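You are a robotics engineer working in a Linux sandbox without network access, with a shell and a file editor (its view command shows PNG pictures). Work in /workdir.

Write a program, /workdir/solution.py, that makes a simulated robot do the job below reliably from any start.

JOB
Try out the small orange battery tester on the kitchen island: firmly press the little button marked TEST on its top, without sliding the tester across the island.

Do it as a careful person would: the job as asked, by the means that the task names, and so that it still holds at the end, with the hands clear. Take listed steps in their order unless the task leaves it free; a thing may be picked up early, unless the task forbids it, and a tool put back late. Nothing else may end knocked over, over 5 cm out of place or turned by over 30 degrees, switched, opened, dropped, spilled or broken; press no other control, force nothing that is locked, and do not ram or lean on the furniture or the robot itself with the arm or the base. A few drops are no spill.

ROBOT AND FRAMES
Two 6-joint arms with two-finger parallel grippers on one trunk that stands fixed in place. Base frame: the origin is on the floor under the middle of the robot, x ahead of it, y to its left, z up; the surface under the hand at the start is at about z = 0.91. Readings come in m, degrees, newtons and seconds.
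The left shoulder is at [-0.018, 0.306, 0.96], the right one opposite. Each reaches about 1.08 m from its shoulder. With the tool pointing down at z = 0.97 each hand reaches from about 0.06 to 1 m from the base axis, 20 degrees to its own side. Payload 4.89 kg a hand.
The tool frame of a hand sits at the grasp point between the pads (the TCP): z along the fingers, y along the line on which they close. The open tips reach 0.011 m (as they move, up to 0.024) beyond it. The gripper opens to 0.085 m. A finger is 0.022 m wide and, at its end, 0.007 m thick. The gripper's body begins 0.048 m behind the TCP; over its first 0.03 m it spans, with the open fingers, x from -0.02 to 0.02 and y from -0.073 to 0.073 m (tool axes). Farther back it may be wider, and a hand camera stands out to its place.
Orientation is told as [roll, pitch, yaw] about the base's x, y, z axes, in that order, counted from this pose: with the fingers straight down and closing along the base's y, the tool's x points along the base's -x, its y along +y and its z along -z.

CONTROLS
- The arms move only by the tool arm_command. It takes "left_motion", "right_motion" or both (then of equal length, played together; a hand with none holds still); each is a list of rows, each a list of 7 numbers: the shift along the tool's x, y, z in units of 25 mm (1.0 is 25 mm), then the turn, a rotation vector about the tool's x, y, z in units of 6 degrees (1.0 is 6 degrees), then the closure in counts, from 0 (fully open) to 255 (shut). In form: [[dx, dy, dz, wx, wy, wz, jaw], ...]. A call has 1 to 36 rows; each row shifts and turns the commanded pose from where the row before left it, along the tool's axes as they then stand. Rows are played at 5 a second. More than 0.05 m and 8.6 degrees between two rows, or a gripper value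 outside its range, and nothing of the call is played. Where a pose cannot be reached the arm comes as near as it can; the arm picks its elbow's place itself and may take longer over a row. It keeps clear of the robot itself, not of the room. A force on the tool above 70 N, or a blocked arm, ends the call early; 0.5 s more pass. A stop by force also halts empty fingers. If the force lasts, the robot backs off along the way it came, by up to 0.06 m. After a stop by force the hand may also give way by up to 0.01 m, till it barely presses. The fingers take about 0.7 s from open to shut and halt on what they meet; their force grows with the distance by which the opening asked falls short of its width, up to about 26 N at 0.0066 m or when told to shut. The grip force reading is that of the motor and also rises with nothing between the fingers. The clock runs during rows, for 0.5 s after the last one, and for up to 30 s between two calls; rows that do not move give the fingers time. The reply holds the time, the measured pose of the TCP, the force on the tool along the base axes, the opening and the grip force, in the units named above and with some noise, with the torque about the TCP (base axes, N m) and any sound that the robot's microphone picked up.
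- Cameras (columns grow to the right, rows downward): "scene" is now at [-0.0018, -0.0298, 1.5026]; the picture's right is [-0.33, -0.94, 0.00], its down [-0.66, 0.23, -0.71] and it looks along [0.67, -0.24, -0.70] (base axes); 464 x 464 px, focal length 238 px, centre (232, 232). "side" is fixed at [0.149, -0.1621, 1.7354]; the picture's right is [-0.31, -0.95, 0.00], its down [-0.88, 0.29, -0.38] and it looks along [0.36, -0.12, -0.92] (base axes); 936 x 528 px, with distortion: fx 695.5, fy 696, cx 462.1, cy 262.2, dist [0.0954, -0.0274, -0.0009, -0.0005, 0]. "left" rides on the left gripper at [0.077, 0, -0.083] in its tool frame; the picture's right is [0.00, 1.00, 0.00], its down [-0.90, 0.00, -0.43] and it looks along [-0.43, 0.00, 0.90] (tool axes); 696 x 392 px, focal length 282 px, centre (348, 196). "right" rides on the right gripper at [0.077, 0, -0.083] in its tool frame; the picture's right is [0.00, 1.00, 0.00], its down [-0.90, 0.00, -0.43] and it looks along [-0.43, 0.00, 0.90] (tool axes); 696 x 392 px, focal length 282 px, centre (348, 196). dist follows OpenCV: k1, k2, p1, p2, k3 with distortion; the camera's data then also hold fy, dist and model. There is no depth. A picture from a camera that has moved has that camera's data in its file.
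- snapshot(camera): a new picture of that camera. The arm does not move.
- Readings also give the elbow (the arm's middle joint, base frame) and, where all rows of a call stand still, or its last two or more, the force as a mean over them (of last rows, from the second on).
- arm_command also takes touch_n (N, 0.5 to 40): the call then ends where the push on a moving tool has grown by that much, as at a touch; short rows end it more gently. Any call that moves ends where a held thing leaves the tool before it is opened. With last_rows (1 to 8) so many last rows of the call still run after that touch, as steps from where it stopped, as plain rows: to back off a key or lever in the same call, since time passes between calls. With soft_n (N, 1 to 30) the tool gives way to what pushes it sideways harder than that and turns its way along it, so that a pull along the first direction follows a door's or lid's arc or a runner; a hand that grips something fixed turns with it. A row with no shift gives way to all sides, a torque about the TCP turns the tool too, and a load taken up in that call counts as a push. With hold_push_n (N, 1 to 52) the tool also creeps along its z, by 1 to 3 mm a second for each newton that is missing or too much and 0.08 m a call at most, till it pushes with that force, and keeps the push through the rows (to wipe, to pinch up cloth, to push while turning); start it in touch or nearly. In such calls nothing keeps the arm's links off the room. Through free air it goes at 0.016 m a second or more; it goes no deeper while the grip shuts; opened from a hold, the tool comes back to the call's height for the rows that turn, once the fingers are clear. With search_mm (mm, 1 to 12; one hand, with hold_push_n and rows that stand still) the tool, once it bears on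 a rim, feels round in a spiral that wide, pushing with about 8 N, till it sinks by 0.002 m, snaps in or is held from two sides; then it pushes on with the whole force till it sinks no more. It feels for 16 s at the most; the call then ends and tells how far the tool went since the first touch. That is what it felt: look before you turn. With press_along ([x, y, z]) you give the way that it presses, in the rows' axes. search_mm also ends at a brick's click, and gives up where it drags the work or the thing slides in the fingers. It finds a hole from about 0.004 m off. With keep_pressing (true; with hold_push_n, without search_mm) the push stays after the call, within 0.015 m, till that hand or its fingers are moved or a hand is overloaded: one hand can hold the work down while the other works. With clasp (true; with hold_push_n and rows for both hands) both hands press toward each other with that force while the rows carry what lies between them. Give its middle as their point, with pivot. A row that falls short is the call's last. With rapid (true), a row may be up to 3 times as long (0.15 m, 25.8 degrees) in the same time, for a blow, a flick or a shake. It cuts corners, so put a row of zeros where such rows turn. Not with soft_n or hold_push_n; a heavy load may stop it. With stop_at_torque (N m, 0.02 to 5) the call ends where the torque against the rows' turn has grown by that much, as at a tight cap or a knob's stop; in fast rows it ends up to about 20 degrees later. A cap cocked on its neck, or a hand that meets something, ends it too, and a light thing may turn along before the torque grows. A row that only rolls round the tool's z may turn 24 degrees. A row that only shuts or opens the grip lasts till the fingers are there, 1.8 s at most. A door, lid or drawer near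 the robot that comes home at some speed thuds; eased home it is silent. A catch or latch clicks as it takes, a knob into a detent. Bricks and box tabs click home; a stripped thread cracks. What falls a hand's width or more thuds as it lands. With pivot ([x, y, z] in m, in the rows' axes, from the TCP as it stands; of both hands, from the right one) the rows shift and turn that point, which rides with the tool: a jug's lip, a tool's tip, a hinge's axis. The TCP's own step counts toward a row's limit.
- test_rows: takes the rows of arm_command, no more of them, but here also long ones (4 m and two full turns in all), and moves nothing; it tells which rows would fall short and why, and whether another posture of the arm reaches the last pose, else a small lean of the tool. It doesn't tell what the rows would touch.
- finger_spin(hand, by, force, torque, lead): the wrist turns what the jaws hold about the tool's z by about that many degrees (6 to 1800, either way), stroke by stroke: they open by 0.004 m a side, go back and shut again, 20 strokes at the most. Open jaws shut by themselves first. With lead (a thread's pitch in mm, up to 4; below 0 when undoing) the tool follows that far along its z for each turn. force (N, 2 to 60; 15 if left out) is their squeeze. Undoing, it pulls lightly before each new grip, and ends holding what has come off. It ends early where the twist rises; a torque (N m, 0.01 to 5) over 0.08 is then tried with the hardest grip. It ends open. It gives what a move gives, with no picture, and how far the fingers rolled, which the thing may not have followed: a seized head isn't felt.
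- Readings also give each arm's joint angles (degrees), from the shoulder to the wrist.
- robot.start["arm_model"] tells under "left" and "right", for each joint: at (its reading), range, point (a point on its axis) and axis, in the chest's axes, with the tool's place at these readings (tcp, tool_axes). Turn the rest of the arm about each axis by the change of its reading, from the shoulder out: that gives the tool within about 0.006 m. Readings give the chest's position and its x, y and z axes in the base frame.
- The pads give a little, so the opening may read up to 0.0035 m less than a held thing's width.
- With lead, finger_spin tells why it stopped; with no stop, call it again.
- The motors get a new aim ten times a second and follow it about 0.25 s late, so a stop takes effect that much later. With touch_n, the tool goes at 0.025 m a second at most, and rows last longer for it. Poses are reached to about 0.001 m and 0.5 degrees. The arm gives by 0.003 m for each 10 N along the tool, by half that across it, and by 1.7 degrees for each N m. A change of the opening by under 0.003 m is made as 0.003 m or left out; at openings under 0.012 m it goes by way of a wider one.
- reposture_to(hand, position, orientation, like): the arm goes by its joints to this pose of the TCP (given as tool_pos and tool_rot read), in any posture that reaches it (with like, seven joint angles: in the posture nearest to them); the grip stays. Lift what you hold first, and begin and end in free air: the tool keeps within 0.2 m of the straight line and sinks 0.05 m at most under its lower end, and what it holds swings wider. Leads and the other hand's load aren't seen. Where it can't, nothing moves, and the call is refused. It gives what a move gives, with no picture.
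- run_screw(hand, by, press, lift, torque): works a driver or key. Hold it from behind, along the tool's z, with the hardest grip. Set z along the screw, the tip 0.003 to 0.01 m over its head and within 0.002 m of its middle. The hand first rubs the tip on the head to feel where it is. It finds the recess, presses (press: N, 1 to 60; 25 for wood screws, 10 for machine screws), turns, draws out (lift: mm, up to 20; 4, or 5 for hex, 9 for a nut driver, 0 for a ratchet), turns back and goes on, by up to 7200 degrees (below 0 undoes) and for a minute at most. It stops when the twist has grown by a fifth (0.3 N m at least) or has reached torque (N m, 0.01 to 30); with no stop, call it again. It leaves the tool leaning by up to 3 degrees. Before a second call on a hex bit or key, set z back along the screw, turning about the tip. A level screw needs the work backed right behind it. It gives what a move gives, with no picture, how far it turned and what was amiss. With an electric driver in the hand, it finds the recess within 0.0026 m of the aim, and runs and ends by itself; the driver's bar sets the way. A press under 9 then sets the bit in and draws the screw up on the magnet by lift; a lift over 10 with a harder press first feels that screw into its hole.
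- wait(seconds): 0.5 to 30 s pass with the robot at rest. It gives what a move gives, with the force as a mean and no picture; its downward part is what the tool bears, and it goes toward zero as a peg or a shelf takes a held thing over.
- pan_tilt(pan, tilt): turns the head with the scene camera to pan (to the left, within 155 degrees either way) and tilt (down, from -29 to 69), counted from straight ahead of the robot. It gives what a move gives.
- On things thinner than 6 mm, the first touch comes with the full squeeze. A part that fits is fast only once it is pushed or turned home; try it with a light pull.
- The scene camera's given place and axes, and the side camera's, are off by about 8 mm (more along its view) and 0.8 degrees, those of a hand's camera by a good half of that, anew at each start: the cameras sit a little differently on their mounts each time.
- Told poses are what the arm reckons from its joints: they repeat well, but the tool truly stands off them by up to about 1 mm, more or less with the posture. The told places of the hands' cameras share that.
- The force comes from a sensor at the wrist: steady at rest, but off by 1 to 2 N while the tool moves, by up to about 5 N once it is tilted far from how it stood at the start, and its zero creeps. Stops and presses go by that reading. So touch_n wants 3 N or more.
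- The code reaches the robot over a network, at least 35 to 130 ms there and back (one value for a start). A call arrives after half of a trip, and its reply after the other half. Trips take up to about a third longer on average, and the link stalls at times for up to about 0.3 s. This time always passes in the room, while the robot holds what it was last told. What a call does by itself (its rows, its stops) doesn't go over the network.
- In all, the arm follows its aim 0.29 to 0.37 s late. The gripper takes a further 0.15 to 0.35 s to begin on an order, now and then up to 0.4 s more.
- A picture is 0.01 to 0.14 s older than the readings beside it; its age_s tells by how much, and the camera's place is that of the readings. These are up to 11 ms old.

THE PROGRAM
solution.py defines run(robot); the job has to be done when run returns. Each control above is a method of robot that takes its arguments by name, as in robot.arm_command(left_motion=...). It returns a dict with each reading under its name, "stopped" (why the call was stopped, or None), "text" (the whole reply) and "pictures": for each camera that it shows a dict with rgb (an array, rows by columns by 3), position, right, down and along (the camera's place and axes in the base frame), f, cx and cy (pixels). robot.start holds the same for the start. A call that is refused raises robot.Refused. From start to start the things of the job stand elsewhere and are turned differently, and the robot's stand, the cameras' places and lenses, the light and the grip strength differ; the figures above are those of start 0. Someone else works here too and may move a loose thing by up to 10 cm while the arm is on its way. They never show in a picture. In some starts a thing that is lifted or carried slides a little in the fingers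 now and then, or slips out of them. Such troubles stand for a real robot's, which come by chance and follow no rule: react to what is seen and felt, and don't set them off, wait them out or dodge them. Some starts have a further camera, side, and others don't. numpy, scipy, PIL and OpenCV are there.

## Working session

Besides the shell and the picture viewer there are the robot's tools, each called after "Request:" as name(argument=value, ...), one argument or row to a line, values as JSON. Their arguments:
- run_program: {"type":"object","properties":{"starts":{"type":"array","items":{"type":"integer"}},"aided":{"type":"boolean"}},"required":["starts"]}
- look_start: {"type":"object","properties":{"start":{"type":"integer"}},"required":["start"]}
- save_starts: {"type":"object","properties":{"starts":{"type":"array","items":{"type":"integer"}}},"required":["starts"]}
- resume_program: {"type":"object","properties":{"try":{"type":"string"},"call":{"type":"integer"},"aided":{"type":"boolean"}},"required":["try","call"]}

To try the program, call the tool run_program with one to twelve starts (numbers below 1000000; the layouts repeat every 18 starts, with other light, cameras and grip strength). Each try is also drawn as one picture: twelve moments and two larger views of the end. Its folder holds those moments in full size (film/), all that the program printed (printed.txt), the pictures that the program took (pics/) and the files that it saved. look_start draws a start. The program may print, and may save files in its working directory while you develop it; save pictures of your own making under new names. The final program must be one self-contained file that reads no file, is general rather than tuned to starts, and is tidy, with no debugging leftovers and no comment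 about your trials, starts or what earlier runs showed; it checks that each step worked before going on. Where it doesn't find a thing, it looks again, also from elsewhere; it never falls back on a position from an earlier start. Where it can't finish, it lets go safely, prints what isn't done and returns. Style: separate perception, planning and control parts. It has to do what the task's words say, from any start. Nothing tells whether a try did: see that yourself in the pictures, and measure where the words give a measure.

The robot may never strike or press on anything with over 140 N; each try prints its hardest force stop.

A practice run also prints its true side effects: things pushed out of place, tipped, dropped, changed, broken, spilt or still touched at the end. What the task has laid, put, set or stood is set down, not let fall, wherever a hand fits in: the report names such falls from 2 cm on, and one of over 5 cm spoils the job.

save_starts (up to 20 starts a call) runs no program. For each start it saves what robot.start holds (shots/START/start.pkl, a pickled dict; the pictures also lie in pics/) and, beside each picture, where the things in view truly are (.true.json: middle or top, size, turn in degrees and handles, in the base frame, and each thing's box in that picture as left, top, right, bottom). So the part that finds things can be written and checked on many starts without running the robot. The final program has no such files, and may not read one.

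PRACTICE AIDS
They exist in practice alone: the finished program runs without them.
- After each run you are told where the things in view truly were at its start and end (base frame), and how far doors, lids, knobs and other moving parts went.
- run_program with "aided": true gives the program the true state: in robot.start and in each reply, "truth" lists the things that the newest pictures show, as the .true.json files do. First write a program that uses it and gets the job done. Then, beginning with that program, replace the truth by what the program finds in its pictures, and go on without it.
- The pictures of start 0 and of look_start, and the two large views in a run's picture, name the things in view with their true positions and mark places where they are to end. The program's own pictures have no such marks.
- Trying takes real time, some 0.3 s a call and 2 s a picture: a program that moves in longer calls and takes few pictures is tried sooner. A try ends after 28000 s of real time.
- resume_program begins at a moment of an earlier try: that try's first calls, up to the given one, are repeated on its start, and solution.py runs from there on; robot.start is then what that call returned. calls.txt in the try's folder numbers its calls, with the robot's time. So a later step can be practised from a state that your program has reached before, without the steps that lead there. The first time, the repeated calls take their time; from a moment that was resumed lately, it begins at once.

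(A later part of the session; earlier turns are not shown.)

```bash
cd /workdir; python3 -c "
import pickle,json,glob,numpy as np
for s in range(18):
    d=pickle.load(open(f'shots/{s}/start.pkl','rb'))
    print(s,d['left_tool_pos'],d['left_tool_rot'],d['right_tool_pos'],d['right_tool_rot'],d['head pan, tilt'],list(d['pictures']))
    seen={}
    for f in glob.glob(f'shots/{s}/pics/*.true.json'):
        t=json.load(open(f))
        t=t if isinstance(t,list) else t.get('things',t)
        for o in t:
            seen.setdefault(o['name'],[o,[]])[1].append(f.split('_')[-1].split('.')[0])
    for n,(o,c) in seen.items(): print('    ',{k:v for k,v in o.items() if k!='box'},c)
"
```

```text
0 [0.4735, -0.0229, 1.1749] [-0.1, 0.0, 0.0] [0.3343, -0.4502, 1.2204] [-0.1, 0.0, 0.1] [-19.5, 44.4] ['scene', 'right', 'left', 'side']
     {'name': 'battery tester test button', 'centre': [0.489, -0.23, 0.936], 'handles': [[0.489, -0.23, 0.939]], 'moves': 'slides', 'axis': [0.0, 0.0, -1.0], 'now': -0.0, 'shut_open': [0.0, 0.003]} ['side', 'scene', 'right', 'left']
     {'name': 'battery tester', 'centre': [0.482, -0.195, 0.928], 'size': [0.09, 0.11, 0.037], 'yaw': 12.0, 'tilt': 0, 'foot_top_z': [0.91, 0.947]} ['side', 'scene', 'right', 'left']
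     {'name': 'battery tester bay spring contact', 'centre': [0.454, -0.168, 0.941], 'moves': 'slides', 'axis': [-0.98, -0.2, 0.0], 'now': -0.0, 'shut_open': [0.0, 0.006]} ['side', 'scene', 'right', 'left']
     {'name': 'lid', 'centre': [0.63, -0.59, 1.096], 'size': [0.053, 0.052, 0.024], 'yaw': 90.0, 'tilt': 0, 'foot_top_z': [1.084, 1.108]} ['side', 'scene', 'right', 'left']
     {'name': 'drinking bottle', 'centre': [0.63, -0.59, 1.007], 'size': [0.078, 0.076, 0.195], 'yaw': 90.0, 'tilt': 0, 'foot_top_z': [0.91, 1.105]} ['side', 'scene', 'right', 'left']
1 [0.3565, 0.4894, 1.1733] [0.0, 0.0, 0.0] [0.3836, 0.0573, 1.204] [0.0, 0.0, 0.0] [31.3, 59.6] ['scene', 'right', 'left', 'side']
     {'name': 'battery tester test button', 'centre': [0.405, 0.239, 0.936], 'handles': [[0.405, 0.239, 0.939]], 'moves': 'slides', 'axis': [0.0, 0.0, -1.0], 'now': -0.0, 'shut_open': [0.0, 0.003]} ['side', 'scene', 'right', 'left']
     {'name': 'battery tester', 'centre': [0.436, 0.221, 0.928], 'size': [0.09, 0.11, 0.037], 'yaw': -120.0, 'tilt': 0, 'foot_top_z': [0.91, 0.947]} ['side', 'scene', 'right', 'left']
     {'name': 'ball cap', 'centre': [0.659, 0.444, 1.158], 'size': [0.225, 0.17, 0.1], 'yaw': 110.0, 'tilt': 0, 'foot_top_z': [1.108, 1.208]} ['side', 'scene', 'right', 'left']
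     {'name': 'battery tester bay spring contact', 'centre': [0.475, 0.224, 0.941], 'moves': 'slides', 'axis': [0.5, 0.87, 0.0], 'now': -0.0, 'shut_open': [0.0, 0.006]} ['side', 'scene', 'right', 'left']
     {'name': 'folded fleece', 'centre': [0.65, 0.46, 1.013], 'size': [0.228, 0.171, 0.19], 'yaw': 90.0, 'tilt': 0, 'foot_top_z': [0.918, 1.108]} ['side', 'scene', 'right', 'left']
     {'name': 'wicker basket', 'centre': [0.65, 0.48, 0.99], 'size': [0.32, 0.24, 0.16], 'yaw': 90.0, 'tilt': 0, 'foot_top_z': [0.91, 1.07]} ['side', 'scene', 'right', 'left']
     {'name': 'island baking cabinet drawer', 'centre': [0.484, 0.33, 0.773], 'handles': [[0.261, 0.33, 0.792]], 'moves': 'slides', 'axis': [-1.0, 0.0, 0.0], 'now': 0.0, 'shut_open': [0.0, 0.42]} ['side', 'scene', 'right', 'left']
2 [0.46, 0.1153, 1.1829] [-0.1, 0.0, 0.0] [0.6205, -0.3965, 1.1385] [0.0, 0.0, 0.0] [-17.3, 58.7] ['scene', 'right', 'left', 'side']
     {'name': 'battery tester test button', 'centre': [0.574, -0.089, 0.936], 'handles': [[0.574, -0.088, 0.939]], 'moves': 'slides', 'axis': [0.0, 0.0, -1.0], 'now': -0.0, 'shut_open': [0.0, 0.003]} ['side', 'scene', 'right', 'left']
     {'name': 'battery tester', 'centre': [0.561, -0.055, 0.928], 'size': [0.09, 0.11, 0.037], 'yaw': 21.0, 'tilt': 0, 'foot_top_z': [0.91, 0.947]} ['side', 'scene', 'right', 'left']
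     {'name': 'lid', 'centre': [0.68, -0.54, 1.096], 'size': [0.053, 0.052, 0.024], 'yaw': 90.0, 'tilt': 0, 'foot_top_z': [1.084, 1.108]} ['side', 'scene', 'right', 'left']
     {'name': 'drinking bottle', 'centre': [0.68, -0.54, 1.007], 'size': [0.078, 0.076, 0.195], 'yaw': 90.0, 'tilt': 0, 'foot_top_z': [0.91, 1.105]} ['side', 'scene', 'right', 'left']
     {'name': 'battery tester bay spring contact', 'centre': [0.529, -0.033, 0.941], 'moves': 'slides', 'axis': [-0.93, -0.37, 0.0], 'now': -0.0, 'shut_open': [0.0, 0.006]} ['side', 'scene', 'right', 'left']
     {'name': 'island drawers top drawer', 'centre': [0.534, -0.351, 0.773], 'handles': [[0.311, -0.351, 0.792]], 'moves': 'slides', 'axis': [-1.0, 0.0, 0.0], 'now': 0.0, 'shut_open': [0.0, 0.42]} ['side', 'scene', 'right', 'left']
     {'name': 'ball cap', 'centre': [0.709, 0.444, 1.158], 'size': [0.225, 0.17, 0.1], 'yaw': 110.0, 'tilt': 0, 'foot_top_z': [1.108, 1.208]} ['side', 'scene', 'right', 'left']
3 [0.3834, 0.0576, 1.2262] [0.0, 0.0, 0.1] [0.5562, -0.3449, 1.16] [0.1, 0.1, 0.1] [-13.1, 53.5] ['scene', 'right', 'left', 'side']
     {'name': 'battery tester test button', 'centre': [0.57, -0.091, 0.936], 'handles': [[0.57, -0.091, 0.939]], 'moves': 'slides', 'axis': [0.0, 0.0, -1.0], 'now': -0.0, 'shut_open': [0.0, 0.003]} ['side', 'scene', 'right', 'left']
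     {'name': 'battery tester', 'centre': [0.547, -0.064, 0.928], 'size': [0.09, 0.11, 0.037], 'yaw': 40.0, 'tilt': 0, 'foot_top_z': [0.91, 0.947]} ['side', 'scene', 'right', 'left']
     {'name': 'lid', 'centre': [0.68, -0.54, 1.096], 'size': [0.053, 0.052, 0.024], 'yaw': 90.0, 'tilt': 0, 'foot_top_z': [1.084, 1.108]} ['side', 'scene', 'right', 'left']
     {'name': 'drinking bottle', 'centre': [0.68, -0.54, 1.007], 'size': [0.078, 0.076, 0.195], 'yaw': 90.0, 'tilt': 0, 'foot_top_z': [0.91, 1.105]} ['side', 'scene', 'right', 'left']
     {'name': 'battery tester bay spring contact', 'centre': [0.51, -0.053, 0.941], 'moves': 'slides', 'axis': [-0.77, -0.64, 0.0], 'now': -0.0, 'shut_open': [0.0, 0.006]} ['side', 'scene', 'right', 'left']
     {'name': 'island drawers top drawer', 'centre': [0.534, -0.351, 0.773], 'handles': [[0.311, -0.351, 0.792]], 'moves': 'slides', 'axis': [-1.0, 0.0, 0.0], 'now': 0.0, 'shut_open': [0.0, 0.42]} ['side', 'scene', 'right', 'left']
4 [0.3867, -0.0298, 1.2263] [0.0, 0.0, 0.0] [0.4258, -0.6337, 1.1883] [0.0, 0.0, 0.0] [-27.0, 51.4] ['scene', 'right', 'left', 'side']
     {'name': 'battery tester test button', 'centre': [0.389, -0.324, 0.936], 'handles': [[0.389, -0.324, 0.939]], 'moves': 'slides', 'axis': [0.0, 0.0, -1.0], 'now': -0.0, 'shut_open': [0.0, 0.003]} ['side', 'scene', 'right', 'left']
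     {'name': 'battery tester', 'centre': [0.425, -0.321, 0.928], 'size': [0.09, 0.11, 0.037], 'yaw': -86.0, 'tilt': 0, 'foot_top_z': [0.91, 0.947]} ['side', 'scene', 'right', 'left']
     {'name': 'lid', 'centre': [0.68, -0.49, 1.096], 'size': [0.053, 0.052, 0.024], 'yaw': 90.0, 'tilt': 0, 'foot_top_z': [1.084, 1.108]} ['side', 'scene', 'right', 'left']
     {'name': 'drinking bottle', 'centre': [0.68, -0.49, 1.007], 'size': [0.078, 0.076, 0.195], 'yaw': 90.0, 'tilt': 0, 'foot_top_z': [0.91, 1.105]} ['side', 'scene', 'right', 'left']
     {'name': 'battery tester bay spring contact', 'centre': [0.455, -0.297, 0.941], 'moves': 'slides', 'axis': [-0.07, 1.0, 0.0], 'now': -0.0, 'shut_open': [0.0, 0.006]} ['side', 'scene', 'right', 'left']
5 [0.4732, 0.029, 1.1311] [0.0, 0.0, 0.0] [0.4684, -0.548, 1.2161] [0.0, 0.0, 0.0] [-27.9, 61.8] ['scene', 'right', 'left', 'side']
     {'name': 'battery tester test button', 'centre': [0.406, -0.167, 0.936], 'handles': [[0.406, -0.166, 0.939]], 'moves': 'slides', 'axis': [0.0, 0.0, -1.0], 'now': -0.0, 'shut_open': [0.0, 0.003]} ['side', 'scene', 'right', 'left']
     {'name': 'battery tester', 'centre': [0.399, -0.202, 0.928], 'size': [0.09, 0.11, 0.037], 'yaw': 169.0, 'tilt': 0, 'foot_top_z': [0.91, 0.947]} ['side', 'scene', 'right', 'left']
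     {'name': 'lid', 'centre': [0.58, -0.59, 1.096], 'size': [0.053, 0.052, 0.024], 'yaw': 90.0, 'tilt': 0, 'foot_top_z': [1.084, 1.108]} ['side', 'scene', 'right', 'left']
     {'name': 'drinking bottle', 'centre': [0.58, -0.59, 1.007], 'size': [0.078, 0.076, 0.195], 'yaw': 90.0, 'tilt': 0, 'foot_top_z': [0.91, 1.105]} ['side', 'scene', 'right', 'left']
     {'name': 'battery tester bay spring contact', 'centre': [0.415, -0.237, 0.941], 'moves': 'slides', 'axis': [0.98, -0.19, 0.0], 'now': -0.0, 'shut_open': [0.0, 0.006]} ['side', 'scene', 'right', 'left']
     {'name': 'folded fleece', 'centre': [0.6, 0.41, 1.013], 'size': [0.228, 0.171, 0.19], 'yaw': 90.0, 'tilt': 0, 'foot_top_z': [0.918, 1.108]} ['side', 'scene', 'right', 'left']
     {'name': 'island baking cabinet drawer', 'centre': [0.434, 0.28, 0.773], 'handles': [[0.211, 0.28, 0.792]], 'moves': 'slides', 'axis': [-1.0, 0.0, 0.0], 'now': 0.0, 'shut_open': [0.0, 0.42]} ['side', 'scene', 'right', 'left']
     {'name': 'wicker basket', 'centre': [0.6, 0.43, 0.99], 'size': [0.32, 0.24, 0.16], 'yaw': 90.0, 'tilt': 0, 'foot_top_z': [0.91, 1.07]} ['side', 'scene', 'right', 'left']
6 [0.4695, 0.0677, 1.1619] [0.0, 0.0, 0.0] [0.6416, -0.47, 1.1274] [0.0, 0.0, 0.0] [-10.6, 38.4] ['scene', 'right', 'left', 'side']
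     {'name': 'battery tester test button', 'centre': [0.531, -0.134, 0.936], 'handles': [[0.531, -0.134, 0.939]], 'moves': 'slides', 'axis': [0.0, 0.0, -1.0], 'now': -0.0, 'shut_open': [0.0, 0.003]} ['side', 'scene', 'right', 'left']
     {'name': 'battery tester', 'centre': [0.566, -0.142, 0.928], 'size': [0.09, 0.11, 0.037], 'yaw': -103.0, 'tilt': 0, 'foot_top_z': [0.91, 0.947]} ['side', 'scene', 'right', 'left']
     {'name': 'lid', 'centre': [0.68, -0.59, 1.096], 'size': [0.053, 0.052, 0.024], 'yaw': 90.0, 'tilt': 0, 'foot_top_z': [1.084, 1.108]} ['side', 'scene', 'right', 'left']
     {'name': 'drinking bottle', 'centre': [0.68, -0.59, 1.007], 'size': [0.078, 0.076, 0.195], 'yaw': 90.0, 'tilt': 0, 'foot_top_z': [0.91, 1.105]} ['side', 'scene', 'right', 'left']
     {'name': 'battery tester bay spring contact', 'centre': [0.602, -0.128, 0.941], 'moves': 'slides', 'axis': [0.22, 0.97, 0.0], 'now': -0.0, 'shut_open': [0.0, 0.006]} ['side', 'scene', 'right', 'left']
     {'name': 'island drawers top drawer', 'centre': [0.534, -0.401, 0.773], 'handles': [[0.311, -0.401, 0.792]], 'moves': 'slides', 'axis': [-1.0, 0.0, 0.0], 'now': 0.0, 'shut_open': [0.0, 0.42]} ['side', 'scene', 'right', 'left']
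     {'name': 'ball cap', 'centre': [0.709, 0.394, 1.158], 'size': [0.225, 0.17, 0.1], 'yaw': 110.0, 'tilt': 0, 'foot_top_z': [1.108, 1.208]} ['side', 'scene', 'right', 'left']
     {'name': 'folded fleece', 'centre': [0.7, 0.41, 1.013], 'size': [0.228, 0.171, 0.19], 'yaw': 90.0, 'tilt': 0, 'foot_top_z': [0.918, 1.108]} ['side', 'scene', 'right', 'left']
     {'name': 'island baking cabinet drawer', 'centre': [0.534, 0.28, 0.773], 'handles': [[0.311, 0.28, 0.792]], 'moves': 'slides', 'axis': [-1.0, 0.0, 0.0], 'now': 0.0, 'shut_open': [0.0, 0.42]} ['side', 'scene', 'right', 'left']
7 [0.4477, 0.1568, 1.2225] [0.0, 0.0, 0.0] [0.4941, -0.2638, 1.1415] [-0.1, 0.0, 0.0] [-10.5, 61.1] ['scene', 'right', 'left', 'side']
     {'name': 'battery tester test button', 'centre': [0.429, -0.051, 0.936], 'handles': [[0.429, -0.051, 0.939]], 'moves': 'slides', 'axis': [0.0, 0.0, -1.0], 'now': -0.0, 'shut_open': [0.0, 0.003]} ['side', 'scene', 'right', 'left']
     {'name': 'battery tester', 'centre': [0.458, -0.072, 0.928], 'size': [0.09, 0.11, 0.037], 'yaw': -126.0, 'tilt': 0, 'foot_top_z': [0.91, 0.947]} ['side', 'scene', 'right', 'left']
     {'name': 'lid', 'centre': [0.58, -0.49, 1.096], 'size': [0.053, 0.052, 0.024], 'yaw': 90.0, 'tilt': 0, 'foot_top_z': [1.084, 1.108]} ['side', 'scene', 'right', 'left']
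     {'name': 'battery tester bay spring contact', 'centre': [0.497, -0.073, 0.941], 'moves': 'slides', 'axis': [0.59, 0.8, 0.0], 'now': -0.0, 'shut_open': [0.0, 0.006]} ['side', 'scene', 'right', 'left']
     {'name': 'drinking bottle', 'centre': [0.58, -0.49, 1.007], 'size': [0.078, 0.076, 0.195], 'yaw': 90.0, 'tilt': 0, 'foot_top_z': [0.91, 1.105]} ['side', 'scene', 'right', 'left']
     {'name': 'island drawers top drawer', 'centre': [0.434, -0.301, 0.773], 'handles': [[0.211, -0.301, 0.792]], 'moves': 'slides', 'axis': [-1.0, 0.0, 0.0], 'now': 0.0, 'shut_open': [0.0, 0.42]} ['side', 'scene', 'right', 'left']
     {'name': 'ball cap', 'centre': [0.609, 0.494, 1.158], 'size': [0.225, 0.17, 0.1], 'yaw': 110.0, 'tilt': 0, 'foot_top_z': [1.108, 1.208]} ['side', 'scene', 'right', 'left']
     {'name': 'folded fleece', 'centre': [0.6, 0.51, 1.013], 'size': [0.228, 0.171, 0.19], 'yaw': 90.0, 'tilt': 0, 'foot_top_z': [0.918, 1.108]} ['side', 'scene', 'right', 'left']
8 [0.4672, 0.4843, 1.1766] [0.0, -0.1, -0.1] [0.4719, 0.0485, 1.1453] [0.0, -0.1, 0.0] [26.6, 52.8] ['scene', 'right', 'left', 'side']
     {'name': 'battery tester test button', 'centre': [0.364, 0.2, 0.936], 'handles': [[0.364, 0.2, 0.939]], 'moves': 'slides', 'axis': [0.0, 0.0, -1.0], 'now': -0.0, 'shut_open': [0.0, 0.003]} ['side', 'scene', 'right', 'left']
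     {'name': 'battery tester', 'centre': [0.343, 0.171, 0.928], 'size': [0.09, 0.11, 0.037], 'yaw': 144.0, 'tilt': 0, 'foot_top_z': [0.91, 0.947]} ['side', 'scene', 'right', 'left']
     {'name': 'ball cap', 'centre': [0.609, 0.394, 1.158], 'size': [0.225, 0.17, 0.1], 'yaw': 110.0, 'tilt': 0, 'foot_top_z': [1.108, 1.208]} ['side', 'scene', 'right', 'left']
     {'name': 'folded fleece', 'centre': [0.6, 0.41, 1.013], 'size': [0.228, 0.171, 0.19], 'yaw': 90.0, 'tilt': 0, 'foot_top_z': [0.918, 1.108]} ['side', 'scene', 'right', 'left']
     {'name': 'wicker basket', 'centre': [0.6, 0.43, 0.99], 'size': [0.32, 0.24, 0.16], 'yaw': 90.0, 'tilt': 0, 'foot_top_z': [0.91, 1.07]} ['side', 'scene', 'right', 'left']
     {'name': 'battery tester bay spring contact', 'centre': [0.342, 0.132, 0.941], 'moves': 'slides', 'axis': [0.81, -0.58, 0.0], 'now': -0.0, 'shut_open': [0.0, 0.006]} ['side', 'scene', 'right', 'left']
     {'name': 'island baking cabinet drawer', 'centre': [0.434, 0.28, 0.773], 'handles': [[0.211, 0.28, 0.792]], 'moves': 'slides', 'axis': [-1.0, 0.0, 0.0], 'now': 0.0, 'shut_open': [0.0, 0.42]} ['side', 'scene', 'right', 'left']
9 [0.4718, 0.0492, 1.1416] [0.0, 0.0, 0.1] [0.563, -0.4248, 1.1616] [0.1, 0.1, -0.1] [-17.3, 43.4] ['scene', 'right', 'left', 'side']
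     {'name': 'battery tester test button', 'centre': [0.415, -0.147, 0.936], 'handles': [[0.415, -0.147, 0.939]], 'moves': 'slides', 'axis': [0.0, 0.0, -1.0], 'now': -0.0, 'shut_open': [0.0, 0.003]} ['side', 'scene', 'right', 'left']
     {'name': 'battery tester', 'centre': [0.412, -0.183, 0.928], 'size': [0.09, 0.11, 0.037], 'yaw': 175.0, 'tilt': 0, 'foot_top_z': [0.91, 0.947]} ['side', 'scene', 'right', 'left']
     {'name': 'lid', 'centre': [0.68, -0.49, 1.096], 'size': [0.053, 0.052, 0.024], 'yaw': 90.0, 'tilt': 0, 'foot_top_z': [1.084, 1.108]} ['side', 'scene', 'right', 'left']
     {'name': 'drinking bottle', 'centre': [0.68, -0.49, 1.007], 'size': [0.078, 0.076, 0.195], 'yaw': 90.0, 'tilt': 0, 'foot_top_z': [0.91, 1.105]} ['side', 'scene', 'right', 'left']
     {'name': 'battery tester bay spring contact', 'centre': [0.431, -0.217, 0.941], 'moves': 'slides', 'axis': [1.0, -0.08, 0.0], 'now': -0.0, 'shut_open': [0.0, 0.006]} ['side', 'scene', 'right', 'left']
     {'name': 'island drawers top drawer', 'centre': [0.534, -0.301, 0.773], 'handles': [[0.311, -0.301, 0.792]], 'moves': 'slides', 'axis': [-1.0, 0.0, 0.0], 'now': 0.0, 'shut_open': [0.0, 0.42]} ['side', 'scene', 'right', 'left']
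10 [0.462, 0.1077, 1.1737] [0.2, 0.0, -0.1] [0.4832, -0.2844, 1.1999] [0.0, 0.0, 0.0] [-4.6, 65.0] ['scene', 'right', 'left', 'side']
     {'name': 'battery tester test button', 'centre': [0.347, -0.047, 0.936], 'handles': [[0.347, -0.047, 0.939]], 'moves': 'slides', 'axis': [0.0, 0.0, -1.0], 'now': -0.0, 'shut_open': [0.0, 0.003]} ['side', 'scene', 'right', 'left']
     {'name': 'battery tester', 'centre': [0.351, -0.011, 0.928], 'size': [0.09, 0.11, 0.037], 'yaw': -7.0, 'tilt': 0, 'foot_top_z': [0.91, 0.947]} ['side', 'scene', 'right', 'left']
     {'name': 'lid', 'centre': [0.58, -0.59, 1.096], 'size': [0.053, 0.052, 0.024], 'yaw': 90.0, 'tilt': 0, 'foot_top_z': [1.084, 1.108]} ['side', 'scene', 'right', 'left']
     {'name': 'ball cap', 'centre': [0.609, 0.394, 1.158], 'size': [0.225, 0.17, 0.1], 'yaw': 110.0, 'tilt': 0, 'foot_top_z': [1.108, 1.208]} ['side', 'scene', 'right', 'left']
     {'name': 'folded fleece', 'centre': [0.6, 0.41, 1.013], 'size': [0.228, 0.171, 0.19], 'yaw': 90.0, 'tilt': 0, 'foot_top_z': [0.918, 1.108]} ['side', 'scene', 'right', 'left']
     {'name': 'drinking bottle', 'centre': [0.58, -0.59, 1.007], 'size': [0.078, 0.076, 0.195], 'yaw': 90.0, 'tilt': 0, 'foot_top_z': [0.91, 1.105]} ['side', 'scene', 'right', 'left']
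     {'name': 'wicker basket', 'centre': [0.6, 0.43, 0.99], 'size': [0.32, 0.24, 0.16], 'yaw': 90.0, 'tilt': 0, 'foot_top_z': [0.91, 1.07]} ['side', 'scene', 'right', 'left']
     {'name': 'island baking cabinet drawer', 'centre': [0.434, 0.28, 0.773], 'handles': [[0.211, 0.28, 0.792]], 'moves': 'slides', 'axis': [-1.0, 0.0, 0.0], 'now': 0.0, 'shut_open': [0.0, 0.42]} ['side', 'scene', 'right', 'left']
     {'name': 'island drawers top drawer', 'centre': [0.434, -0.401, 0.773], 'handles': [[0.211, -0.401, 0.792]], 'moves': 'slides', 'axis': [-1.0, 0.0, 0.0], 'now': 0.0, 'shut_open': [0.0, 0.42]} ['side', 'scene', 'right', 'left']
11 [0.4681, 0.0771, 1.1819] [0.0, 0.0, 0.1] [0.5271, -0.3303, 1.1273] [0.1, 0.0, 0.1] [5.6, 49.8] ['scene', 'right', 'left', 'side']
     {'name': 'battery tester test button', 'centre': [0.461, -0.072, 0.936], 'handles': [[0.461, -0.072, 0.939]], 'moves': 'slides', 'axis': [0.0, 0.0, -1.0], 'now': -0.0, 'shut_open': [0.0, 0.003]} ['side', 'scene', 'right', 'left']
     {'name': 'battery tester', 'centre': [0.452, -0.107, 0.928], 'size': [0.09, 0.11, 0.037], 'yaw': 165.0, 'tilt': 0, 'foot_top_z': [0.91, 0.947]} ['side', 'scene', 'right', 'left']
     {'name': 'lid', 'centre': [0.58, -0.54, 1.096], 'size': [0.053, 0.052, 0.024], 'yaw': 90.0, 'tilt': 0, 'foot_top_z': [1.084, 1.108]} ['side', 'scene', 'right', 'left']
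     {'name': 'drinking bottle', 'centre': [0.58, -0.54, 1.007], 'size': [0.078, 0.076, 0.195], 'yaw': 90.0, 'tilt': 0, 'foot_top_z': [0.91, 1.105]} ['side', 'scene', 'right', 'left']
     {'name': 'battery tester bay spring contact', 'centre': [0.465, -0.143, 0.941], 'moves': 'slides', 'axis': [0.97, -0.26, 0.0], 'now': -0.0, 'shut_open': [0.0, 0.006]} ['side', 'scene', 'right', 'left']
     {'name': 'island drawers top drawer', 'centre': [0.434, -0.351, 0.773], 'handles': [[0.211, -0.351, 0.792]], 'moves': 'slides', 'axis': [-1.0, 0.0, 0.0], 'now': 0.0, 'shut_open': [0.0, 0.42]} ['side', 'scene', 'right', 'left']
     {'name': 'ball cap', 'centre': [0.609, 0.444, 1.158], 'size': [0.225, 0.17, 0.1], 'yaw': 110.0, 'tilt': 0, 'foot_top_z': [1.108, 1.208]} ['side', 'scene', 'right', 'left']
     {'name': 'folded fleece', 'centre': [0.6, 0.46, 1.013], 'size': [0.228, 0.171, 0.19], 'yaw': 90.0, 'tilt': 0, 'foot_top_z': [0.918, 1.108]} ['side', 'scene', 'right', 'left']
12 [0.4704, 0.057, 1.1414] [0.0, 0.0, 0.0] [0.4427, -0.3441, 1.1493] [0.0, 0.0, 0.0] [-26.6, 48.0] ['scene', 'right', 'left', 'side']
     {'name': 'battery tester test button', 'centre': [0.603, -0.157, 0.936], 'handles': [[0.603, -0.157, 0.939]], 'moves': 'slides', 'axis': [0.0, 0.0, -1.0], 'now': -0.0, 'shut_open': [0.0, 0.003]} ['side', 'scene', 'right', 'left']
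     {'name': 'battery tester', 'centre': [0.567, -0.157, 0.928], 'size': [0.09, 0.11, 0.037], 'yaw': 90.0, 'tilt': 0, 'foot_top_z': [0.91, 0.947]} ['side', 'scene', 'right', 'left']
     {'name': 'battery tester bay spring contact', 'centre': [0.535, -0.179, 0.941], 'moves': 'slides', 'axis': [0.01, -1.0, 0.0], 'now': -0.0, 'shut_open': [0.0, 0.006]} ['side', 'scene', 'right', 'left']
     {'name': 'lid', 'centre': [0.68, -0.49, 1.096], 'size': [0.053, 0.052, 0.024], 'yaw': 90.0, 'tilt': 0, 'foot_top_z': [1.084, 1.108]} ['side', 'scene', 'right', 'left']
     {'name': 'drinking bottle', 'centre': [0.68, -0.49, 1.007], 'size': [0.078, 0.076, 0.195], 'yaw': 90.0, 'tilt': 0, 'foot_top_z': [0.91, 1.105]} ['side', 'scene', 'right', 'left']
     {'name': 'island drawers top drawer', 'centre': [0.534, -0.301, 0.773], 'handles': [[0.311, -0.301, 0.792]], 'moves': 'slides', 'axis': [-1.0, 0.0, 0.0], 'now': 0.0, 'shut_open': [0.0, 0.42]} ['side', 'scene', 'right', 'left']
13 [0.4505, 0.1482, 1.2035] [0.0, 0.0, 0.0] [0.6051, -0.2734, 1.1213] [0.0, 0.0, -0.1] [5.2, 49.8] ['scene', 'right', 'left', 'side']
     {'name': 'battery tester test button', 'centre': [0.687, -0.014, 0.936], 'handles': [[0.687, -0.014, 0.939]], 'moves': 'slides', 'axis': [0.0, 0.0, -1.0], 'now': -0.0, 'shut_open': [0.0, 0.003]} ['side', 'scene', 'right', 'left']
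     {'name': 'battery tester', 'centre': [0.687, -0.05, 0.928], 'size': [0.09, 0.11, 0.037], 'yaw': 180.0, 'tilt': 0, 'foot_top_z': [0.91, 0.947]} ['side', 'scene', 'right', 'left']
     {'name': 'lid', 'centre': [0.63, -0.54, 1.096], 'size': [0.053, 0.052, 0.024], 'yaw': 90.0, 'tilt': 0, 'foot_top_z': [1.084, 1.108]} ['side', 'scene', 'right', 'left']
     {'name': 'battery tester bay spring contact', 'centre': [0.709, -0.082, 0.941], 'moves': 'slides', 'axis': [1.0, 0.0, 0.0], 'now': -0.0, 'shut_open': [0.0, 0.006]} ['side', 'scene', 'right', 'left']
     {'name': 'drinking bottle', 'centre': [0.63, -0.54, 1.007], 'size': [0.078, 0.076, 0.195], 'yaw': 90.0, 'tilt': 0, 'foot_top_z': [0.91, 1.105]} ['side', 'scene', 'right', 'left']
     {'name': 'island drawers top drawer', 'centre': [0.484, -0.351, 0.773], 'handles': [[0.261, -0.351, 0.792]], 'moves': 'slides', 'axis': [-1.0, 0.0, 0.0], 'now': 0.0, 'shut_open': [0.0, 0.42]} ['side', 'scene', 'right', 'left']
     {'name': 'ball cap', 'centre': [0.659, 0.444, 1.158], 'size': [0.225, 0.17, 0.1], 'yaw': 110.0, 'tilt': 0, 'foot_top_z': [1.108, 1.208]} ['side', 'scene', 'right', 'left']
     {'name': 'folded fleece', 'centre': [0.65, 0.46, 1.013], 'size': [0.228, 0.171, 0.19], 'yaw': 90.0, 'tilt': 0, 'foot_top_z': [0.918, 1.108]} ['side', 'scene', 'right', 'left']
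14 [0.4795, 0.2903, 1.1754] [0.0, 0.0, 0.0] [0.378, -0.0875, 1.2263] [-0.1, 0.0, 0.0] [13.2, 51.2] ['scene', 'right', 'left', 'side']
     {'name': 'battery tester test button', 'centre': [0.39, 0.049, 0.936], 'handles': [[0.39, 0.049, 0.939]], 'moves': 'slides', 'axis': [0.0, 0.0, -1.0], 'now': -0.0, 'shut_open': [0.0, 0.003]} ['side', 'scene', 'right', 'left']
     {'name': 'battery tester', 'centre': [0.374, 0.017, 0.928], 'size': [0.09, 0.11, 0.037], 'yaw': 153.0, 'tilt': 0, 'foot_top_z': [0.91, 0.947]} ['side', 'scene', 'right', 'left']
     {'name': 'ball cap', 'centre': [0.659, 0.444, 1.158], 'size': [0.225, 0.17, 0.1], 'yaw': 110.0, 'tilt': 0, 'foot_top_z': [1.108, 1.208]} ['side', 'scene', 'right', 'left']
     {'name': 'folded fleece', 'centre': [0.65, 0.46, 1.013], 'size': [0.228, 0.171, 0.19], 'yaw': 90.0, 'tilt': 0, 'foot_top_z': [0.918, 1.108]} ['side', 'scene', 'right', 'left']
     {'name': 'battery tester bay spring contact', 'centre': [0.379, -0.021, 0.941], 'moves': 'slides', 'axis': [0.89, -0.45, 0.0], 'now': -0.0, 'shut_open': [0.0, 0.006]} ['side', 'scene', 'right', 'left']
     {'name': 'wicker basket', 'centre': [0.65, 0.48, 0.99], 'size': [0.32, 0.24, 0.16], 'yaw': 90.0, 'tilt': 0, 'foot_top_z': [0.91, 1.07]} ['side', 'scene', 'right', 'left']
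     {'name': 'island baking cabinet drawer', 'centre': [0.484, 0.33, 0.773], 'handles': [[0.261, 0.33, 0.792]], 'moves': 'slides', 'axis': [-1.0, 0.0, 0.0], 'now': 0.0, 'shut_open': [0.0, 0.42]} ['side', 'scene', 'right', 'left']
15 [0.4764, 0.2954, 1.1666] [0.0, 0.0, 0.1] [0.4696, -0.0669, 1.1553] [0.0, 0.0, 0.0] [12.3, 57.0] ['scene', 'right', 'left', 'side']
     {'name': 'battery tester test button', 'centre': [0.469, 0.101, 0.936], 'handles': [[0.469, 0.101, 0.939]], 'moves': 'slides', 'axis': [0.0, 0.0, -1.0], 'now': -0.0, 'shut_open': [0.0, 0.003]} ['side', 'scene', 'right', 'left']
     {'name': 'battery tester', 'centre': [0.446, 0.129, 0.928], 'size': [0.09, 0.11, 0.037], 'yaw': 40.0, 'tilt': 0, 'foot_top_z': [0.91, 0.947]} ['side', 'scene', 'right', 'left']
     {'name': 'ball cap', 'centre': [0.609, 0.444, 1.158], 'size': [0.225, 0.17, 0.1], 'yaw': 110.0, 'tilt': 0, 'foot_top_z': [1.108, 1.208]} ['side', 'scene', 'right', 'left']
     {'name': 'folded fleece', 'centre': [0.6, 0.46, 1.013], 'size': [0.228, 0.171, 0.19], 'yaw': 90.0, 'tilt': 0, 'foot_top_z': [0.918, 1.108]} ['side', 'scene', 'right', 'left']
     {'name': 'battery tester bay spring contact', 'centre': [0.409, 0.14, 0.941], 'moves': 'slides', 'axis': [-0.77, -0.64, 0.0], 'now': -0.0, 'shut_open': [0.0, 0.006]} ['side', 'scene', 'right', 'left']
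     {'name': 'wicker basket', 'centre': [0.6, 0.48, 0.99], 'size': [0.32, 0.24, 0.16], 'yaw': 90.0, 'tilt': 0, 'foot_top_z': [0.91, 1.07]} ['side', 'scene', 'right', 'left']
     {'name': 'island baking cabinet drawer', 'centre': [0.434, 0.33, 0.773], 'handles': [[0.211, 0.33, 0.792]], 'moves': 'slides', 'axis': [-1.0, 0.0, 0.0], 'now': 0.0, 'shut_open': [0.0, 0.42]} ['side', 'scene', 'right', 'left']
16 [0.492, 0.2685, 1.1966] [0.0, 0.0, 0.0] [0.4702, -0.0628, 1.1799] [0.0, 0.0, 0.0] [12.6, 44.3] ['scene', 'right', 'left', 'side']
     {'name': 'battery tester test button', 'centre': [0.496, 0.097, 0.936], 'handles': [[0.496, 0.097, 0.939]], 'moves': 'slides', 'axis': [0.0, 0.0, -1.0], 'now': -0.0, 'shut_open': [0.0, 0.003]} ['side', 'scene', 'right', 'left']
     {'name': 'battery tester', 'centre': [0.46, 0.098, 0.928], 'size': [0.09, 0.11, 0.037], 'yaw': 89.0, 'tilt': 0, 'foot_top_z': [0.91, 0.947]} ['side', 'scene', 'right', 'left']
     {'name': 'ball cap', 'centre': [0.659, 0.444, 1.158], 'size': [0.225, 0.17, 0.1], 'yaw': 110.0, 'tilt': 0, 'foot_top_z': [1.108, 1.208]} ['side', 'scene', 'right', 'left']
     {'name': 'battery tester bay spring contact', 'centre': [0.428, 0.077, 0.941], 'moves': 'slides', 'axis': [-0.02, -1.0, 0.0], 'now': -0.0, 'shut_open': [0.0, 0.006]} ['side', 'scene', 'right', 'left']
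     {'name': 'folded fleece', 'centre': [0.65, 0.46, 1.013], 'size': [0.228, 0.171, 0.19], 'yaw': 90.0, 'tilt': 0, 'foot_top_z': [0.918, 1.108]} ['side', 'scene', 'right', 'left']
     {'name': 'wicker basket', 'centre': [0.65, 0.48, 0.99], 'size': [0.32, 0.24, 0.16], 'yaw': 90.0, 'tilt': 0, 'foot_top_z': [0.91, 1.07]} ['side', 'scene', 'right', 'left']
     {'name': 'island baking cabinet drawer', 'centre': [0.484, 0.33, 0.773], 'handles': [[0.261, 0.33, 0.792]], 'moves': 'slides', 'axis': [-1.0, 0.0, 0.0], 'now': 0.0, 'shut_open': [0.0, 0.42]} ['side', 'scene', 'right', 'left']
17 [0.383, -0.0617, 1.166] [0.0, 0.0, 0.0] [0.4557, -0.6549, 1.1337] [0.0, 0.0, 0.0] [-18.4, 56.2] ['scene', 'right', 'left', 'side']
     {'name': 'battery tester test button', 'centre': [0.389, -0.234, 0.936], 'handles': [[0.389, -0.234, 0.939]], 'moves': 'slides', 'axis': [0.0, 0.0, -1.0], 'now': -0.0, 'shut_open': [0.0, 0.003]} ['side', 'scene', 'right', 'left']
     {'name': 'battery tester', 'centre': [0.418, -0.255, 0.928], 'size': [0.09, 0.11, 0.037], 'yaw': -126.0, 'tilt': 0, 'foot_top_z': [0.91, 0.947]} ['side', 'scene', 'right', 'left']
     {'name': 'lid', 'centre': [0.63, -0.54, 1.096], 'size': [0.053, 0.052, 0.024], 'yaw': 90.0, 'tilt': 0, 'foot_top_z': [1.084, 1.108]} ['side', 'scene', 'right', 'left']
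     {'name': 'drinking bottle', 'centre': [0.63, -0.54, 1.007], 'size': [0.078, 0.076, 0.195], 'yaw': 90.0, 'tilt': 0, 'foot_top_z': [0.91, 1.105]} ['side', 'scene', 'right', 'left']
     {'name': 'battery tester bay spring contact', 'centre': [0.457, -0.256, 0.941], 'moves': 'slides', 'axis': [0.59, 0.81, 0.0], 'now': -0.0, 'shut_open': [0.0, 0.006]} ['side', 'scene', 'right', 'left']
```

```bash
cd /workdir; mkdir -p dev; python3 -c "
import pickle,numpy as np,cv2
def mont(cam,ss,cols,name,scale=1):
    ims=[]
    for s in ss:
        d=pickle.load(open(f'shots/{s}/start.pkl','rb'))
        im=d['pictures'][cam]['rgb'][:,:,::-1].copy()
        cv2.putText(im,str(s),(5,25),0,0.9,(0,255,0),2)
        ims.append(cv2.resize(im,None,fx=scale,fy=scale,interpolation=cv2.INTER_AREA))
    rows=[np.hstack(ims[i:i+cols]) for i in range(0,len(ims),cols)]
    cv2.imwrite(name,np.vstack(rows))
mont('scene',range(9),3,'dev/sc0.png');mont('scene',range(9,18),3,'dev/sc1.png')
mont('left',range(18),3,'dev/l.png',0.75);mont('right',range(18),3,'dev/r.png',0.75)
"
```

```text
(no output)
```

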